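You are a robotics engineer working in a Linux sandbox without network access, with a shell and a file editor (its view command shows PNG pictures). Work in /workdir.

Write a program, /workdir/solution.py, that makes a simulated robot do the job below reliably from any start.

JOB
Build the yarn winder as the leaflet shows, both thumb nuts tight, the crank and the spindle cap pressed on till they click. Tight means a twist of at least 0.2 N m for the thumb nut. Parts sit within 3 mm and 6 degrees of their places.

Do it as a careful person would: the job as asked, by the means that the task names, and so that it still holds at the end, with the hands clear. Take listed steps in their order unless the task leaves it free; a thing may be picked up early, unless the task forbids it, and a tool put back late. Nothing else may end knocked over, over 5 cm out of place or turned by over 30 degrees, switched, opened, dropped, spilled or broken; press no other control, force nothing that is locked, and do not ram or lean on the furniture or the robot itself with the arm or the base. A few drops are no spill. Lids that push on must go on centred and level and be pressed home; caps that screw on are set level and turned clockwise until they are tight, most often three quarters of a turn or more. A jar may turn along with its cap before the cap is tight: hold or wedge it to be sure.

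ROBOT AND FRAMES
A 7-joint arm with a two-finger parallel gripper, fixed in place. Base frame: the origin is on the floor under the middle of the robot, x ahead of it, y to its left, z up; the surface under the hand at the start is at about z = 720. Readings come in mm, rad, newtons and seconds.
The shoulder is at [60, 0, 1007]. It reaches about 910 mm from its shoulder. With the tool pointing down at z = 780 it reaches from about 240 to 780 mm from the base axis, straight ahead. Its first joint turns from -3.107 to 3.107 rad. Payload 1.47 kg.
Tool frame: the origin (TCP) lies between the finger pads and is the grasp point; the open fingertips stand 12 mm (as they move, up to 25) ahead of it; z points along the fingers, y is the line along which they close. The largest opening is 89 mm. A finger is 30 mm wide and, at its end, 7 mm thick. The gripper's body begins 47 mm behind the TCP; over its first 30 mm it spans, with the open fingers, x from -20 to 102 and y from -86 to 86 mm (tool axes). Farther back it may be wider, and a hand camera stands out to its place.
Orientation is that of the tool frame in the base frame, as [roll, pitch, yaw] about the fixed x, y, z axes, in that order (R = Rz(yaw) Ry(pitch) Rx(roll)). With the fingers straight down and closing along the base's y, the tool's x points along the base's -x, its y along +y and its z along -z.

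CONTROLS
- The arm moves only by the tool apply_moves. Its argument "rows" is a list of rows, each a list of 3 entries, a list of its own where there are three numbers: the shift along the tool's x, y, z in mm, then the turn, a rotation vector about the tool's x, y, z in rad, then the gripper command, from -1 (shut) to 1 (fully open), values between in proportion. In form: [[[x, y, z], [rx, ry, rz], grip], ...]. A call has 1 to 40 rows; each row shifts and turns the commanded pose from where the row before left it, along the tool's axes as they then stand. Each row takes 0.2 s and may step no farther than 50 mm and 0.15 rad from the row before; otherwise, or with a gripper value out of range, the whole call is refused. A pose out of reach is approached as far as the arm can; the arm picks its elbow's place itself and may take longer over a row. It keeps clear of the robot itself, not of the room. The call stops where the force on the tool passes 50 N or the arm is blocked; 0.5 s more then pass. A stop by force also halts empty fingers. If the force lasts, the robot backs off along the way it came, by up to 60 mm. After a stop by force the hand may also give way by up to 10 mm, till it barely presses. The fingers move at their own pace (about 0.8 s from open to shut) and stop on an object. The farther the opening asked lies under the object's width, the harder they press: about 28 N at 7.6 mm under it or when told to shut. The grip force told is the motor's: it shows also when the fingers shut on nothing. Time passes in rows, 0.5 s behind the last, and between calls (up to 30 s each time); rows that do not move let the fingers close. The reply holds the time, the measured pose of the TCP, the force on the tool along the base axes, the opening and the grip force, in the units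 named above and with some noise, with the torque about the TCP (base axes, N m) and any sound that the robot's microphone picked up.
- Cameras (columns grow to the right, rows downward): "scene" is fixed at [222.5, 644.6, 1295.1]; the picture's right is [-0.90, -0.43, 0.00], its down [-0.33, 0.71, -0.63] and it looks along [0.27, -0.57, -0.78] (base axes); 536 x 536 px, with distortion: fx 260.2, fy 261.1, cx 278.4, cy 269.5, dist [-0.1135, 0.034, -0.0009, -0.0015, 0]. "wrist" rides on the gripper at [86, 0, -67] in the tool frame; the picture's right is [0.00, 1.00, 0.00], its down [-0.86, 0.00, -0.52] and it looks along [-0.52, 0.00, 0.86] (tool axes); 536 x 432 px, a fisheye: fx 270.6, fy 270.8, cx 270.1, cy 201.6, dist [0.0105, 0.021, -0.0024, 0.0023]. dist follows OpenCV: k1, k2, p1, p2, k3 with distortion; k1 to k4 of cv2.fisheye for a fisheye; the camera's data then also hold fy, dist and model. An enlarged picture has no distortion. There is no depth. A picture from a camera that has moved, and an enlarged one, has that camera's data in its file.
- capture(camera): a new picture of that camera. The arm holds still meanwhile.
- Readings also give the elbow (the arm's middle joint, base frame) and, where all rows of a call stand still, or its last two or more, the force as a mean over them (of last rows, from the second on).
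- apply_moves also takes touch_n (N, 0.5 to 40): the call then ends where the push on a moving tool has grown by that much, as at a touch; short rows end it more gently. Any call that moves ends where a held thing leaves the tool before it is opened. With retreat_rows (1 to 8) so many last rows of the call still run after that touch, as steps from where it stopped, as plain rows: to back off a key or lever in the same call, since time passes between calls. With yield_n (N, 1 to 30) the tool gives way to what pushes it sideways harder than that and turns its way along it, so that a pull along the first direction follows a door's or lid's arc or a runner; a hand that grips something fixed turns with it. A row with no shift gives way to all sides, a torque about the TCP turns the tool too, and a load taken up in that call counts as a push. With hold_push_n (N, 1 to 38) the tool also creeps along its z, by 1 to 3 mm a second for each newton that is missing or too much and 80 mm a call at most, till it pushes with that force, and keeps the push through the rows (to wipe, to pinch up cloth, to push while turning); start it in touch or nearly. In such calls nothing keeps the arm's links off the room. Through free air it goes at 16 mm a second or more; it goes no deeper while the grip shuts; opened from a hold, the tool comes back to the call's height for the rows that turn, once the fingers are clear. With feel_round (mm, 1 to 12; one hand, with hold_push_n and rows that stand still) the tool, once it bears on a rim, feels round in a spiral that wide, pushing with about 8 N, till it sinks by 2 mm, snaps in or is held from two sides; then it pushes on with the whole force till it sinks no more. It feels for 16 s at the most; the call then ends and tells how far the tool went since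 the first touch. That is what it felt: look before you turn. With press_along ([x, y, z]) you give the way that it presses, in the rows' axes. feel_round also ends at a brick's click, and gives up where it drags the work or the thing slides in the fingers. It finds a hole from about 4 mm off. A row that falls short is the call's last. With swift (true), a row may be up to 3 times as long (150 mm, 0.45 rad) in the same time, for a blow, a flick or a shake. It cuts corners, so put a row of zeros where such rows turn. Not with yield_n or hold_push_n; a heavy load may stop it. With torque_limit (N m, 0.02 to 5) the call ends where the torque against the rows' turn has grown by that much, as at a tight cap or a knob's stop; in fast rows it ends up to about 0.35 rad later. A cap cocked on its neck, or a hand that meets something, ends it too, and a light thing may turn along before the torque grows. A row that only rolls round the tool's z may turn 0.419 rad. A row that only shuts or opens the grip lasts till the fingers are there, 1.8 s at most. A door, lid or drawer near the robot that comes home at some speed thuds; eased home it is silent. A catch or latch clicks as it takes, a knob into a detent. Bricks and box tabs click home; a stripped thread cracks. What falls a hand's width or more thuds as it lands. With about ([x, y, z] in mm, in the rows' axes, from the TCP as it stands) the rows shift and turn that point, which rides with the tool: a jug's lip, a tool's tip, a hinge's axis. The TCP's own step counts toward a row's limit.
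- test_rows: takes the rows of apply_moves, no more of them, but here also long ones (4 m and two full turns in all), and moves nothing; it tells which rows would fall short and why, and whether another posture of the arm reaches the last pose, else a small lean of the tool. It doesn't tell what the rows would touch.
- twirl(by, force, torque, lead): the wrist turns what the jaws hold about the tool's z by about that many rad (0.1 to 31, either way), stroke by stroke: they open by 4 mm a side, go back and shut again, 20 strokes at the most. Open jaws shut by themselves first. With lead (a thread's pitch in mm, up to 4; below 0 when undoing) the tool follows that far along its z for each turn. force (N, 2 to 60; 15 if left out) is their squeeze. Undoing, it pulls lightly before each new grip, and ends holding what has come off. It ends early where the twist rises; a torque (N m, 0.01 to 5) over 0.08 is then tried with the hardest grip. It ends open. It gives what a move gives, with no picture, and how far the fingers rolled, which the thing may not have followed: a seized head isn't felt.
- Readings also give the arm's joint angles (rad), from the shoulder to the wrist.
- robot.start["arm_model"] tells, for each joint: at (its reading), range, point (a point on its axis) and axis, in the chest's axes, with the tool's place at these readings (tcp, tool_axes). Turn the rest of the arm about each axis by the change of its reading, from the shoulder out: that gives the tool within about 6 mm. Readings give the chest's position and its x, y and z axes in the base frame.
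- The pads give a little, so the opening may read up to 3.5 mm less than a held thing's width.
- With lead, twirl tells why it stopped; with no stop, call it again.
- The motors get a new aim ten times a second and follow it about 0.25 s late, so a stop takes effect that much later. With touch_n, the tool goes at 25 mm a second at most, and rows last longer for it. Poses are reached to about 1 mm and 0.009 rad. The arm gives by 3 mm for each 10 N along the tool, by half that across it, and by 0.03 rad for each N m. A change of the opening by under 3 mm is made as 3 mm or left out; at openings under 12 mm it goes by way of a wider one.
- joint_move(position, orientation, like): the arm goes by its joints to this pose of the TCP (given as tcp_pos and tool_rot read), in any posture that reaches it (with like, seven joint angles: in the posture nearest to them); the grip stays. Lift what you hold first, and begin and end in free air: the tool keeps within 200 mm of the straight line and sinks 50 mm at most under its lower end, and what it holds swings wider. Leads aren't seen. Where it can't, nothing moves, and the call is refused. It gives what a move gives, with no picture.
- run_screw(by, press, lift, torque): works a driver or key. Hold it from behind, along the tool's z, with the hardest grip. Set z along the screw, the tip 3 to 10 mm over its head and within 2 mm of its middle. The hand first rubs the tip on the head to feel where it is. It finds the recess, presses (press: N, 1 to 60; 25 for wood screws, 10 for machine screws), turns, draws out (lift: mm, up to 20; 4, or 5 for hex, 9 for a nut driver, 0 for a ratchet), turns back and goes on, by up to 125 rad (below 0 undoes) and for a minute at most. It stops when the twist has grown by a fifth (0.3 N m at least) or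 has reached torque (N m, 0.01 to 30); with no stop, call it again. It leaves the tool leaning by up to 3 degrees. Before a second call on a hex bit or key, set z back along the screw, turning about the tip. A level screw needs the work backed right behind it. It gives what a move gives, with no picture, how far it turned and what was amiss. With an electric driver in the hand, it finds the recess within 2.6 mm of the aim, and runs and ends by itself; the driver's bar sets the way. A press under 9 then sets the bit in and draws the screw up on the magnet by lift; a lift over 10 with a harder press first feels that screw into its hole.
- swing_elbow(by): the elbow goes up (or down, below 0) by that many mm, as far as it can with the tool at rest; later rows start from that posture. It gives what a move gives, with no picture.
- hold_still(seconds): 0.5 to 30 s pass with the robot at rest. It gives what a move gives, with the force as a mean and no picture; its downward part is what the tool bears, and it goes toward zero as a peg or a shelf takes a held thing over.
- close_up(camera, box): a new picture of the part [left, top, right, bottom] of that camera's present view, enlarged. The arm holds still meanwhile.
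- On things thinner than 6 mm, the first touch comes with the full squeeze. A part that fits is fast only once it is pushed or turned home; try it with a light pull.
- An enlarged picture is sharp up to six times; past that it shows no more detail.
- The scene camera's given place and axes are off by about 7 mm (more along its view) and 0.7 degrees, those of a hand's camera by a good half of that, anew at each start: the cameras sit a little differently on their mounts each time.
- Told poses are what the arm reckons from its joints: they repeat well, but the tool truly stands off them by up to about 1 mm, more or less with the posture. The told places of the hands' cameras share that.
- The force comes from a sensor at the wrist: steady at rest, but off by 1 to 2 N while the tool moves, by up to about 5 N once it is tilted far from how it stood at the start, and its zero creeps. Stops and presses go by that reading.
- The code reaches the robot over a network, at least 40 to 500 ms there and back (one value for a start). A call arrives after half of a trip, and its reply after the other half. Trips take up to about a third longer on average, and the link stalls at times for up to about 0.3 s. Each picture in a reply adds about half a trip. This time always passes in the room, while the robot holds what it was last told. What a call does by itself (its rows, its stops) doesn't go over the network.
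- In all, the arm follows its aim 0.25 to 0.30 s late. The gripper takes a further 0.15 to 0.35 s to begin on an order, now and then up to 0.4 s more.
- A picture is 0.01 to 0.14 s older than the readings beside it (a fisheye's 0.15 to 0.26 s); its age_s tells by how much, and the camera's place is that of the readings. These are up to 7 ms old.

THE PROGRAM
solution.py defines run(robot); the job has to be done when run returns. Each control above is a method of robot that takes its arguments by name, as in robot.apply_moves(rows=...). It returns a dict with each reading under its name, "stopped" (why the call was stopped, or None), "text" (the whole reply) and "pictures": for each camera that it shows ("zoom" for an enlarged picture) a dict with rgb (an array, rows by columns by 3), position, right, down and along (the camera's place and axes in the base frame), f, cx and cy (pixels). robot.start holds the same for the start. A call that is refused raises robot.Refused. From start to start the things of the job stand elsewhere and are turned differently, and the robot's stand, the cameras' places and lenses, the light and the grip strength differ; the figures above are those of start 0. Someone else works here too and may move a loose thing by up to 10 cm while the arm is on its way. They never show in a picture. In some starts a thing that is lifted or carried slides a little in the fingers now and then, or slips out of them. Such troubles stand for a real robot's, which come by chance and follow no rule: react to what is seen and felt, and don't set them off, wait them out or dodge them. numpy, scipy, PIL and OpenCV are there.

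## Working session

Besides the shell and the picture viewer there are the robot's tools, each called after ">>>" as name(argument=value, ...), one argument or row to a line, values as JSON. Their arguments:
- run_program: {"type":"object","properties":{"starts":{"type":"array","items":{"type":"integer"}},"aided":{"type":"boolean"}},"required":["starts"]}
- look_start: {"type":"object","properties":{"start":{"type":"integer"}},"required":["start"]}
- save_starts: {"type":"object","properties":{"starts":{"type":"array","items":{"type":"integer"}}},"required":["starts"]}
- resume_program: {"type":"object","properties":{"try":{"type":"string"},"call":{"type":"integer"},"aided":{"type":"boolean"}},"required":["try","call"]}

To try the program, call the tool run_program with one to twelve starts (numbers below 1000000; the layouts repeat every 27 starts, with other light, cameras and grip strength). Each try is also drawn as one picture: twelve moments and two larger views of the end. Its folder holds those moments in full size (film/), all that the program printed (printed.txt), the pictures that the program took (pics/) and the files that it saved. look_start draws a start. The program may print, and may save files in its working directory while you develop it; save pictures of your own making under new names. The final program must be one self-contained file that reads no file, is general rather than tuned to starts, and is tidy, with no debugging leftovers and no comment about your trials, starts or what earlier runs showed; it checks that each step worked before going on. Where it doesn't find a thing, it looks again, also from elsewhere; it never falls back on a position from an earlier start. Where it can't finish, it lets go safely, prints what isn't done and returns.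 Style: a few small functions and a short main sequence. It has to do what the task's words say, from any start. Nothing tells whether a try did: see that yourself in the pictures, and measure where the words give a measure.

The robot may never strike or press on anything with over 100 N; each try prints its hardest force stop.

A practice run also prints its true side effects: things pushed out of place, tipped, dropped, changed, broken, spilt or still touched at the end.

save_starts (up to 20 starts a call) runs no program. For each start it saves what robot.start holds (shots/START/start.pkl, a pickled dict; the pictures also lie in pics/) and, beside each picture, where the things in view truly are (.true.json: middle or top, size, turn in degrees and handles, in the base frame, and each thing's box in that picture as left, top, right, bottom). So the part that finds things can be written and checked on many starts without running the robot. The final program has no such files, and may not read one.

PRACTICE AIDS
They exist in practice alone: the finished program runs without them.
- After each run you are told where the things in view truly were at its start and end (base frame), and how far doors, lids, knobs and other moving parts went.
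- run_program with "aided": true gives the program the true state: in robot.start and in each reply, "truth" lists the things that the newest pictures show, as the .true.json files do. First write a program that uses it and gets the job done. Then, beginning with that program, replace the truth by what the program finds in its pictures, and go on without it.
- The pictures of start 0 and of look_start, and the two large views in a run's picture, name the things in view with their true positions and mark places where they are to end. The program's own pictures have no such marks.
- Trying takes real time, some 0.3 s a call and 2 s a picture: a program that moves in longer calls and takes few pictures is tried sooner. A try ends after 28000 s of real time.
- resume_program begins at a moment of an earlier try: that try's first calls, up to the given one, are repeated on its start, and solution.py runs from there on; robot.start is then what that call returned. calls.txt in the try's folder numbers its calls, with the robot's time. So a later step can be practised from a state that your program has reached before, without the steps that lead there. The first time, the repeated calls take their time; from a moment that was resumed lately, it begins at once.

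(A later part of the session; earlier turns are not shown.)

>>> run_program(
  starts=[0,3],
)

```text
start 0: the program ran to its end; ended at 988 s after 570 calls; force stops 0; side effects: none; picture: runs/019_start0/film.png
truly, at the start (base frame, mm): red gear middle [400.0, 322.0, 747.0], turned -25.0 degrees; blue gear middle [290.0, 551.0, 735.0], turned -170.0 degrees; spindle gear middle [664.0, 314.0, 796.0], turned 104.0 degrees; gear bridge middle [222.0, 347.0, 734.0], turned -51.0 degrees; cone platter middle [467.0, 171.0, 729.0], turned -134.0 degrees; winding cone middle [585.0, 429.0, 761.0], turned -2.0 degrees; tall yarn guide middle [614.0, 106.0, 794.0], turned 13.0 degrees; short yarn guide middle [556.0, 92.0, 772.0], turned 13.0 degrees; thumb nut middle [253.0, 495.0, 727.0], turned 48.0 degrees; thumb nut middle [503.0, 490.0, 727.0], turned 111.0 degrees; winder crank middle [364.0, 592.0, 730.0], turned -57.0 degrees; spindle cap middle [691.0, 183.0, 729.0], turned -101.0 degrees; guide block middle [585.0, 99.0, 732.0], turned -77.0 degrees; bridge rest middle [222.0, 347.0, 725.0], turned -51.0 degrees
truly, at the end (base frame, mm): red gear middle [406.0, 463.0, 772.0], turned -11.0 degrees; blue gear middle [453.0, 416.0, 760.0], turned -176.0 degrees; spindle gear middle [484.0, 386.0, 821.0], turned 133.0 degrees; gear bridge middle [443.0, 428.0, 762.0], turned -45.0 degrees; cone platter middle [472.0, 237.0, 729.0], turned -121.0 degrees; winding cone middle [483.0, 386.0, 829.0], turned 35.0 degrees; tall yarn guide middle [575.0, 338.0, 792.0], turned -45.0 degrees; short yarn guide middle [532.0, 295.0, 770.0], turned -45.0 degrees; thumb nut middle [698.0, 333.0, 733.0], turned -53.0 degrees; thumb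 nut middle [520.0, 350.0, 773.0], turned 147.0 degrees; winder crank middle [390.0, 447.0, 808.0], turned -45.0 degrees; spindle cap middle [484.0, 386.0, 898.0], turned -68.0 degrees; guide block middle [584.0, 99.0, 732.0], turned -77.0 degrees; bridge rest middle [222.0, 348.0, 725.0], turned -51.0 degrees; leaflet middle [603.0, 660.0, 853.0], turned -49.0 degrees
red gear gap 0.08 [0.33 0.32]
blue gear gap 0.38 [0.38 0.28]
spindle gear gap 0.7 [1.06 0.08]
gear bridge gap 21.5 [-0.27  0.04]
  felt 0.79 [-0.2   0.32]
left thumb nut: it slipped from the fingers
right thumb nut gap 8.66 [ 0.02 -0.44]
  felt 4.3 [0.12 0.35]
sweep 16 (526.0 350.7 797.9 h-2.8 l-15.0) (520.1 345.0 797.9 h-88.7 l-15.0)
strokes 13
0.0 0.03 0.02 0.01 0.01 0.01 0.01 0.0 -0.01 0.0 -0.01 -0.03 -0.02 -0.03 0.0 -0.01 
strokes 24
0.16 0.17 0.18 0.21 0.26 0.28 0.32 
winder crank gap 1.05 [0.13 0.12]
  felt -1.75 [-0.15 -0.21]
press 25 -13.34 False
press 32 -22.65 False
press 38 -22.75 False
cone platter: it slipped from the fingers
winding cone gap -3.5 [ 0.84 -0.16]
spindle cap gap 1.24 [1.3  0.14]
press 25 -8.54 False
press 32 -20.55 False
press 38 -20.55 False
tall yarn guide gap -0.39 [0.08 0.12]
short yarn guide gap 2.51 [-0.28  0.44]
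  felt 1.93 [0.04 2.2 ]
short yarn guide gap 1.93 [0.39 1.85]
  felt 1.92 [0.85 0.16]
short yarn guide gap 1.94 [0.37 0.1 ]

start 3: the program ran to its end; ended at 1222 s after 653 calls; force stops 0; side effects: none; picture: runs/019_start3/film.png
truly, at the start (base frame, mm): red gear middle [271.0, 495.0, 747.0], turned -121.0 degrees; blue gear middle [358.0, 583.0, 735.0], turned 163.0 degrees; spindle gear middle [571.0, 209.0, 796.0], turned 9.0 degrees; gear bridge middle [377.0, 307.0, 734.0], turned -46.0 degrees; cone platter middle [629.0, 20.0, 729.0], turned -132.0 degrees; winding cone middle [772.0, 218.0, 761.0], turned 130.0 degrees; tall yarn guide middle [597.0, 135.0, 794.0], turned 47.0 degrees; short yarn guide middle [556.0, 91.0, 772.0], turned 47.0 degrees; thumb nut middle [507.0, 180.0, 727.0], turned -65.0 degrees; thumb nut middle [362.0, 199.0, 727.0], turned -155.0 degrees; winder crank middle [412.0, 392.0, 730.0], turned -80.0 degrees; spindle cap middle [673.0, 238.0, 729.0], turned 159.0 degrees; guide block middle [577.0, 113.0, 732.0], turned -43.0 degrees; bridge rest middle [377.0, 307.0, 725.0], turned -46.0 degrees
truly, at the end (base frame, mm): red gear middle [477.0, 463.0, 772.0], turned -84.0 degrees; blue gear middle [524.0, 416.0, 760.0], turned 136.0 degrees; gear bridge middle [513.0, 428.0, 762.0], turned -45.0 degrees; cone platter middle [555.0, 386.0, 797.0], turned 152.0 degrees; winding cone middle [554.0, 386.0, 847.0], turned 158.0 degrees; tall yarn guide middle [646.0, 338.0, 792.0], turned 135.0 degrees; short yarn guide middle [603.0, 295.0, 770.0], turned 135.0 degrees; thumb nut middle [435.0, 506.0, 773.0], turned -41.0 degrees; thumb nut middle [590.0, 350.0, 773.0], turned -57.0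 degrees; winder crank middle [416.0, 390.0, 740.0], turned -5.0 degrees; spindle cap middle [554.0, 386.0, 898.0], turned -174.0 degrees; guide block middle [574.0, 112.0, 732.0], turned -43.0 degrees; bridge rest middle [377.0, 307.0, 725.0], turned -46.0 degrees; leaflet middle [690.0, 657.0, 853.0], turned -44.0 degrees
red gear gap 2.9 [1.56 1.2 ]
blue gear gap 0.04 [0.47 0.35]
spindle gear gap -0.21 [ 0.8  -0.37]
gear bridge gap 17.51 [0.42 0.5 ]
  felt 0.5 [0.49 2.07]
left thumb nut gap 8.11 [ 0.9  -0.39]
  felt 4.76 [ 0.02 -0.54]
sweep 24 (433.2 505.9 795.4 h122.3 l0.0) (433.2 505.9 795.4 h-9.4 l0.0)
strokes 14
-0.02 -0.01 0.01 0.01 0.01 0.01 0.02 0.02 0.02 0.01 0.02 0.01 0.02 0.01 0.0 -0.02 
strokes 17
0.13 0.21 0.15 0.11 0.07 0.08 0.11 0.18 0.23 0.28 0.3 
right thumb nut gap 4.95 [-0.39 -1.06]
sweep 16 (594.9 350.3 798.9 h-0.9 l-15.0) (589.2 344.4 798.9 h-86.8 l-15.0)
strokes 6
0.0 -0.01 0.0 -0.02 -0.03 -0.01 -0.01 -0.02 -0.01 -0.02 -0.02 -0.02 -0.01 -0.02 -0.01 -0.01 
strokes 25
0.16 0.19 0.21 0.22 0.35 
winder crank: it slipped from the fingers
cone platter gap 100.24 [0.11 1.24]
  felt 20.28 [-1.53  1.09]
cone platter gap -0.49 [-1.    0.79]
winding cone gap -0.36 [-1.9  -0.45]
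spindle cap gap 0.95 [-0.31 -0.04]
press 25 -2.25 False
press 32 -2.44 False
press 38 -2.54 False
tall yarn guide gap -0.17 [-1.01 -0.28]
short yarn guide gap -0.15 [-0.14 -0.32]
```

```bash
cd /workdir/runs; cat > ../lg.sh <<'E'
#!/bin/bash
# lg.sh run pattern before after
sed -E "s/; the commanded pose.*//; s/\{'stopped in row[^}]*\}//; s/\('q', //; s/ apply / /; s/the force on the tool changed by as much as was asked/TOUCH/; s/fit_resting/rest/" /workdir/runs/$1*/log.txt | grep -v " test " | grep -E -B${3:-0} -A${4:-0} "$2" | cut -c1-${5:-190}
E
chmod +x ../lg.sh; ../lg.sh 019_start0 "left the tool" 4 0; ../lg.sh 019_start3 "left the tool" 4 0; grep -h PLAN 019_start[03]/log.txt | grep "left th\|platter\|crank (" | cut -c1-130; grep -h TEXT 019_start0/log.txt | sed -n '3,4p' | cut -c1-1100; grep -il "click\|sound\|thud" 019_start*/log.txt
```

```text
  fit60 rest left thumb nut [ 0.21 -0.09  6.81  0.  ] sup 0.76 [253.54 496.1  720.02]
  fit61 rest left thumb nut [-0.    0.01  6.23  0.  ] sup 0.77 [253.54 496.11 720.02]
  #161 take<put_on 1  t237 (253.4 496.1 749.1 h75.1 l0.1) F [-0.3, 0.1, 0.8] T [-0.01, -0.05, -0.01] w 26.0   
  #162 approach<put_on 1  t238 (253.4 496.5 769.4 h75.1 l0.1) F [-0.3, 0.3, 0.1] T [-0.04, -0.05, -0.01] w 26.0   [1.0, 0.5, 0.2, 2.0, -0.2, 0.7, 0.0], 1238)
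  #163 approach<put_on 6  t241 (363.9 506.7 823.1 h59.8 l0.0) F [-0.3, 0.0, 0.8] T [-0.01, -0.05, 0.0] w 0.0 stopped in row 6: the held thing left the tool
--
  fit102 rest cone platter [-0.01  0.21 -8.05 -0.  ] sup 0.56 [467.42 171.74 719.98]
  fit103 rest cone platter [ 0.    0.   -7.96 -0.  ] sup 0.57 [467.42 171.74 719.97]
  #434 take<put_on 1  t769 (466.2 174.8 757.5 h-60.0 l40.1) F [-0.2, -3.2, 2.9] T [0.3, 0.08, 0.1] w 46.4   
  #435 approach<put_on 1  t770 (465.5 174.4 777.4 h-60.1 l40.1) F [0.6, -2.6, -0.6] T [0.27, 0.05, 0.07] w 46.4   [0.6, 0.4, 0.0, 2.2, -0.9, 0.9, 2.5], 1261)
  #436 approach<put_on 11  t772 (471.6 272.2 886.5 h-39.5 l39.9) F [1.0, -2.4, 0.1] T [0.29, 0.12, 0.12] w 30.4 stopped in row 6: the held thing left the tool
  #473 take<move_aside 12 {'touch_n': 6} t953 (405.7 360.1 749.1 h27.2 l1.9) F [-0.7, 0.2, -0.6] T [-0.01, -0.12, 0.01] w 31.7   
  fit82 rest winder crank [-0.08  0.27 20.78 -1.04] sup 0.53 [417.29 422.05 732.03]
  fit83 rest winder crank [-0.01  0.01 22.5   0.28] sup 0.53 [417.28 422.06 732.05]
  #476 take<move_aside 1  t956 (405.7 360.1 749.3 h27.1 l1.9) F [-0.6, 0.3, -0.5] T [-0.02, -0.11, 0.01] w 15.8   
  #477 approach<move_aside 2  t957 (405.3 360.2 792.4 h27.1 l2.0) F [-0.5, 0.2, -0.6] T [-0.02, -0.09, -0.01] w 0.0 stopped in row 2: the held thing left the tool
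PLAN left thumb nut ('0.6', 26, '(253.2 495.9 748.9 h75.0 l0.0)', '(364.2 506.6 794.4 h60.0 l0.0)')
PLAN winder crank ('10.1', 14, '(354.9 616.7 750.7 h139.9 l4.2)', '(245.7 521.8 750.7 h79.9 l4.2)')
PLAN winder crank ('15.1', 16, '(205.7 481.0 748.3 h-10.2 l62.0)', '(262.1 508.6 758.9 h64.0 l-30.0)')
PLAN winder crank ('1.1', 24, '(210.1 516.2 746.9 h151.1 l0.0)', '(406.6 464.1 814.5 h45.0 l0.0)')
PLAN cone platter ('12.4', 48, '(465.7 174.8 756.8 h-60.0 l40.0)', '(480.5 387.8 824.8 h-15.0 l40.0)')
PLAN left thumb nut ('0.6', 26, '(505.1 180.1 748.8 h15.0 l0.0)', '(432.6 505.6 795.4 h60.2 l-0.0)')
PLAN winder crank ('10.2', 16, '(405.9 360.0 748.8 h27.5 l2.0)', '(376.4 325.7 748.8 h-32.5 l2.0)')
PLAN cone platter None
PLAN cone platter ('3.5', 48, '(624.0 26.7 750.9 h120.0 l0.0)', '(278.4 458.9 750.9 h60.0 l0.0)')
PLAN cone platter ('11.5', 48, '(270.8 453.4 756.8 h-15.0 l40.0)', '(549.6 388.1 825.8 h-29.8 l40.0)')
TEXT "clock: 735.5\ntcp_pos: [406.5, 462.8, 812.8]\ntool_rot: [-3.128, -0.033, 0.782]\nft_force: [-0.3, 0.2, -0.9]\nmean force: [-0.17, -0.14, 8.47]\nwrist_torque: [-0.04, -0.06, 0.0]\ngrip_width: 24.0\ngripper_force: 27.5\njoint angles: [0.937, 0.52, -0.012, 1.806, 0.021, 0.78, 0.129]\nelbow: [173.9, 154.1, 1235.0]\njoints allow a turn about the tool's z of: [3.491, -3.84]\nthe tool went since the first touch: [-0.5, -1.1, -3.0]\nchest position: [0.1, 0.1, 1007.1]\nchest axes: [[1.0, 0.0, 0.0], [0.0, 1.0, 0.0], [0.0, 0.0, 1.0]]\nheard: snap\nstopped in row 10: it sank and bears again, or is held from two sides; the commanded pose is now the measured one"
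TEXT "clock: 738.2\ntcp_pos: [409.8, 466.4, 801.2]\ntool_rot: [-3.128, -0.049, 0.782]\nft_force: [-2.3, -3.8, 19.5]\nmean force: [-3.69, -4.8, 16.5]\nwrist_torque: [-0.22, -0.06, 0.02]\ngrip_width: 23.6\ngripper_force: 28.1\njoint angles: [0.935, 0.548, -0.012, 1.805, 0.017, 0.74, 0.131]\nelbow: [178.0, 159.2, 1230.1]\njoints allow a turn about the tool's z of: [3.491, -3.84]\nchest position: [-0.3, -0.4, 1007.1]\nchest axes: [[1.0, 0.0, 0.0003], [0.0, 1.0, 0.0004], [-0.0003, -0.0004, 1.0]]"
```

```bash
cd /workdir/runs; for r in 017_start0 018_start0 019_start0 019_start3; do echo $r; grep measure_held $r/log.txt | grep "^  fit" | sed -E 's/ +fit[0-9]+ measure_held //; s/ \[[0-9. ]+\]$//' | awk '{printf "%s | ", $0} NR%2==0{print ""}' | tr -s ' '; echo; done; grep -ho "'heard': '[^']*'" 01[89]*/log.txt | sort | uniq -c; cat 019_start0/film/* 2>/dev/null | head -0; ../lg.sh 019_start3 "PLAN red" 0 24 150 | tail -14
```

```text
017_start0
red gear [-0.37 0.06 0.14 0.22 1.49 -2.83] sup 0.63 | blue gear [-0.5 -0.52 0.37 0.43 5.04 -1.6 ] sup 0.68 | 
spindle gear [ 0.31 0.03 -0.26 2.61 -0.11 4.75] sup 0.42 | gear bridge [-0.46 0.6 0.25 -0.55 2.71 4.7 ] sup 0.90 | 
left thumb nut [ 0.14 -0.34 -0.01 0.28 4.17 -0.01] sup 0.84 | cone platter [ 0.07 -0.25 -0.49 0.33 4.15 -0.29] sup 0.56 | 
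winding cone [-0.2 -0.38 0.37 -0.86 -4.35 -0.01] sup 0.83 | tall yarn guide [-0.13 0.04 0.87 0.29 -6.63 0.02] sup 0.68 | 
short yarn guide [-0. -0.24 0.15 1.33 5.48 -1.04] sup 0.75 | 
018_start0
red gear [-0.41 0.64 0.19 -1.03 -1.14 0.15] sup 0.67 | blue gear [ 0.03 -0.13 -0.25 0.16 7.72 0.66] sup 0.64 | 
spindle gear [ 0.15 -0.55 0.4 -0.2 -0.75 2.34] sup 0.44 | gear bridge [ 0.04 0.42 -0.48 -0.45 3.71 0.99] sup 0.89 | 
left thumb nut [ 0.34 -0.18 -0.23 0.04 5.26 0.01] sup 0.85 | right thumb nut [-0.01 0.11 -0.4 -0.11 0.41 -0.08] sup 0.85 | 
winder crank [ 0.32 0.21 0.66 0.43 -7.79 6.69] sup 0.51 | winder crank [-0.01 -0. 0.2 -0.3 -3.75 -2.89] sup 0.59 | 
winder crank [-0.13 0.29 0.33 -0.38 -1.68 6.32] sup 0.56 | winder crank [-0.27 0.07 -0.05 -0.6 -2.15 -3.04] sup 0.49 | 
winder crank [-0.07 0.3 0.33 -0.04 -4.88 -0.43] sup 0.56 | 
019_start0
red gear [ 0.01 0.12 0.54 0.75 3.21 -1.28] sup 0.65 | blue gear [-0.26 -0.21 -0.09 0.53 6.12 -0.49] sup 0.68 | 
spindle gear [ 0.28 -0.04 -0.06 -0.95 2.21 -0.14] sup 0.44 | gear bridge [ 0.14 0.08 1.45 -0.04 -3.22 10.09] sup 0.23 | 
gear bridge [ 0.48 0.59 1.94 -0.62 28.88 -3.22] sup 0.61 | right thumb nut [-0.18 0.24 -0.22 -0.26 4.15 -0.17] sup 0.80 | 
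right thumb nut [ 0.16 -0.06 -0.04 -0.1 -4.71 0.03] sup 0.84 | winder crank [ 0.08 0.25 0.6 -0.41 -1.48 -2.34] sup 0.62 | 
winder crank [-0.66 0.1 0.96 -2.45 3.2 4.08] sup 0.63 | winder crank [-0.12 0.09 0.4 -0.82 9.33 6.64] sup 0.41 | 
winder crank [-0.6 -0.31 -0.1 -0.44 1.67 4.76] sup 0.49 | winding cone [-0.12 -0.32 0.32 0.94 -4.27 -0.01] sup 0.84 | 
spindle cap [-0.6 -0.1 0.6 0.2 -1.45 0. ] sup 0.68 | spindle cap [-0.53 -0.14 0.36 0.26 0.21 0.01] sup 0.72 | 
tall yarn guide [-0.2 -0.44 0.96 3.24 1.09 -0.11] sup 0.65 | short yarn guide [ -0.95 -0.12 -1.18 0.26 -36.9 1.28] sup 0.60 | 
short yarn guide [-0.07 -0.11 -0.07 0.81 5.78 -0.02] sup 0.44 | short yarn guide [ -0.16 -0.05 -0.07 -0.4 -11.79 0.99] sup 0.24 | 
short yarn guide [ 0.91 -0.05 1.49 0.07 42.31 0.53] sup 0.12 | 
019_start3
red gear [ 2.52 -0.12 3.7 -1.46 24.74 14.12] sup 0.34 | red gear [ -0.83 -0.27 2.03 2.89 -27.62 5.95] sup 0.81 | 
blue gear [ 0.69 -0.22 -0.88 1.72 3.09 -6.63] sup 0.69 | spindle gear [-0.01 -0.55 -0.11 2.27 1.12 0.48] sup 0.55 | 
gear bridge [ 0.64 -0.38 -0.67 0.92 -1.8 -2.28] sup 0.89 | gear bridge [ 0.07 0.12 0.18 -0.01 0.09 0.71] sup 0.79 | 
left thumb nut [ 0.11 -0.45 0.37 0.4 -10.93 0.01] sup 0.63 | left thumb nut [ 0.46 -0.08 -0.42 0.11 -22.03 0. ] sup 0.56 | 
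right thumb nut [ 1.35 -0.03 0.85 0.03 -8.56 0. ] sup 0.74 | cone platter [-0.19 -0.43 -0.64 0.59 10.2 0.37] sup 0.67 | 
cone platter [ 0.04 0.48 0.25 -0.68 12.23 -0.56] sup 0.58 | cone platter [-0.25 0.23 -0.6 -0.26 11.55 -0.23] sup 0.79 | 
winding cone [ 0.96 -0.43 -1.01 2.19 -6.76 0.18] sup 0.82 | spindle cap [-0.13 -0.21 0.14 0.41 0.83 -0. ] sup 0.70 | 
tall yarn guide [-0.27 -0.03 -0.16 3.25 -3.71 -0.01] sup 0.73 | short yarn guide [-0.07 -0.19 -0.07 3.62 -1.13 -0.78] sup 0.76 | 

      3 'heard': 'snap'
  #45 approach<put_on 1  t82 (268.4 493.0 781.2 h71.6 l0.0) F [0.0, 0.0, -1.3] T [-0.02, 0.0, 0.01] w 17.5   [0.9, 0.5, 0.3, 2.0, -0.2, 0.7, 0.1], 124
  #46 approach<put_on 7  t84 (474.5 463.6 837.1 h109.1 l-0.0) F [0.2, 0.6, -1.1] T [-0.08, 0.02, 0.0] w 17.5   [0.6, 0.7, 0.3, 1.5, -0.2, 1.0, -0.9], 
  fit16 measure_held red gear [ 2.52 -0.12  3.7  -1.46 24.74 14.12] sup 0.34 [474.07 466.02 790.58]
  fit17 sighted base [ 0.44  0.26 -0.  ] sup 0.79 [511.09 428.34 720.53]
  #50 approach<hover 1  t87 (475.3 462.6 839.7 h109.4 l-0.0) F [0.2, 0.3, -1.4] T [-0.04, 0.02, 0.01] w 17.5   [0.6, 0.7, 0.3, 1.5, -0.2, 1.0, -0.9], 
  #51 approach<hover 2  t88 (477.4 461.0 840.3 h109.9 l-1.5) F [-0.1, 0.2, -1.1] T [-0.03, -0.01, 0.01] w 17.5   [0.6, 0.7, 0.3, 1.5, -0.3, 1.0, -0.9]
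  #52 hover<put_on 1  t89 (477.3 460.9 840.4 h109.9 l-1.5) F [0.1, 0.0, -1.2] T [0.0, 0.02, -0.01] w 17.5   
  #53 lower<slide_on 21 {'touch_n': 8} t94 (477.0 463.1 794.4 h109.9 l-1.1) F [0.1, 1.0, 0.5] T [-0.02, 0.03, 0.01] w 17.5 stopped in row 21: TOUCH
  fit18 measure_held red gear [ -0.83  -0.27   2.03   2.89 -27.62   5.95] sup 0.81 [476.3  463.7  746.34]
  #56 let_go<put_on 1  t97 (476.8 461.8 794.3 h110.0 l-1.3) F [0.1, 0.4, -0.5] T [-0.05, 0.01, 0.0] w 32.0   
  #57 approach<put_on 2  t99 (476.7 461.7 846.2 h110.0 l-1.4) F [0.3, 0.2, -0.2] T [-0.02, 0.03, -0.01] w 32.0   [0.6, 0.7, 0.3, 1.5, -0.3, 1.0, -0.9]
  #58 approach<put_on 2  t100 (476.7 463.2 846.5 h110.0 l-1.4) F [0.3, 0.0, -0.6] T [-0.01, 0.03, 0.01] w 32.0   [0.6, 0.7, 0.3, 1.5, -0.3, 1.1, -0.9]
  fit19 rest red gear [  0.14  -0.73  30.25 -10.97] sup 0.77 [475.76 462.86 745.56]
  fit20 rest red gear [-0.01  0.02 30.5  -0.06] sup 0.77 [475.75 462.88 745.59]
```

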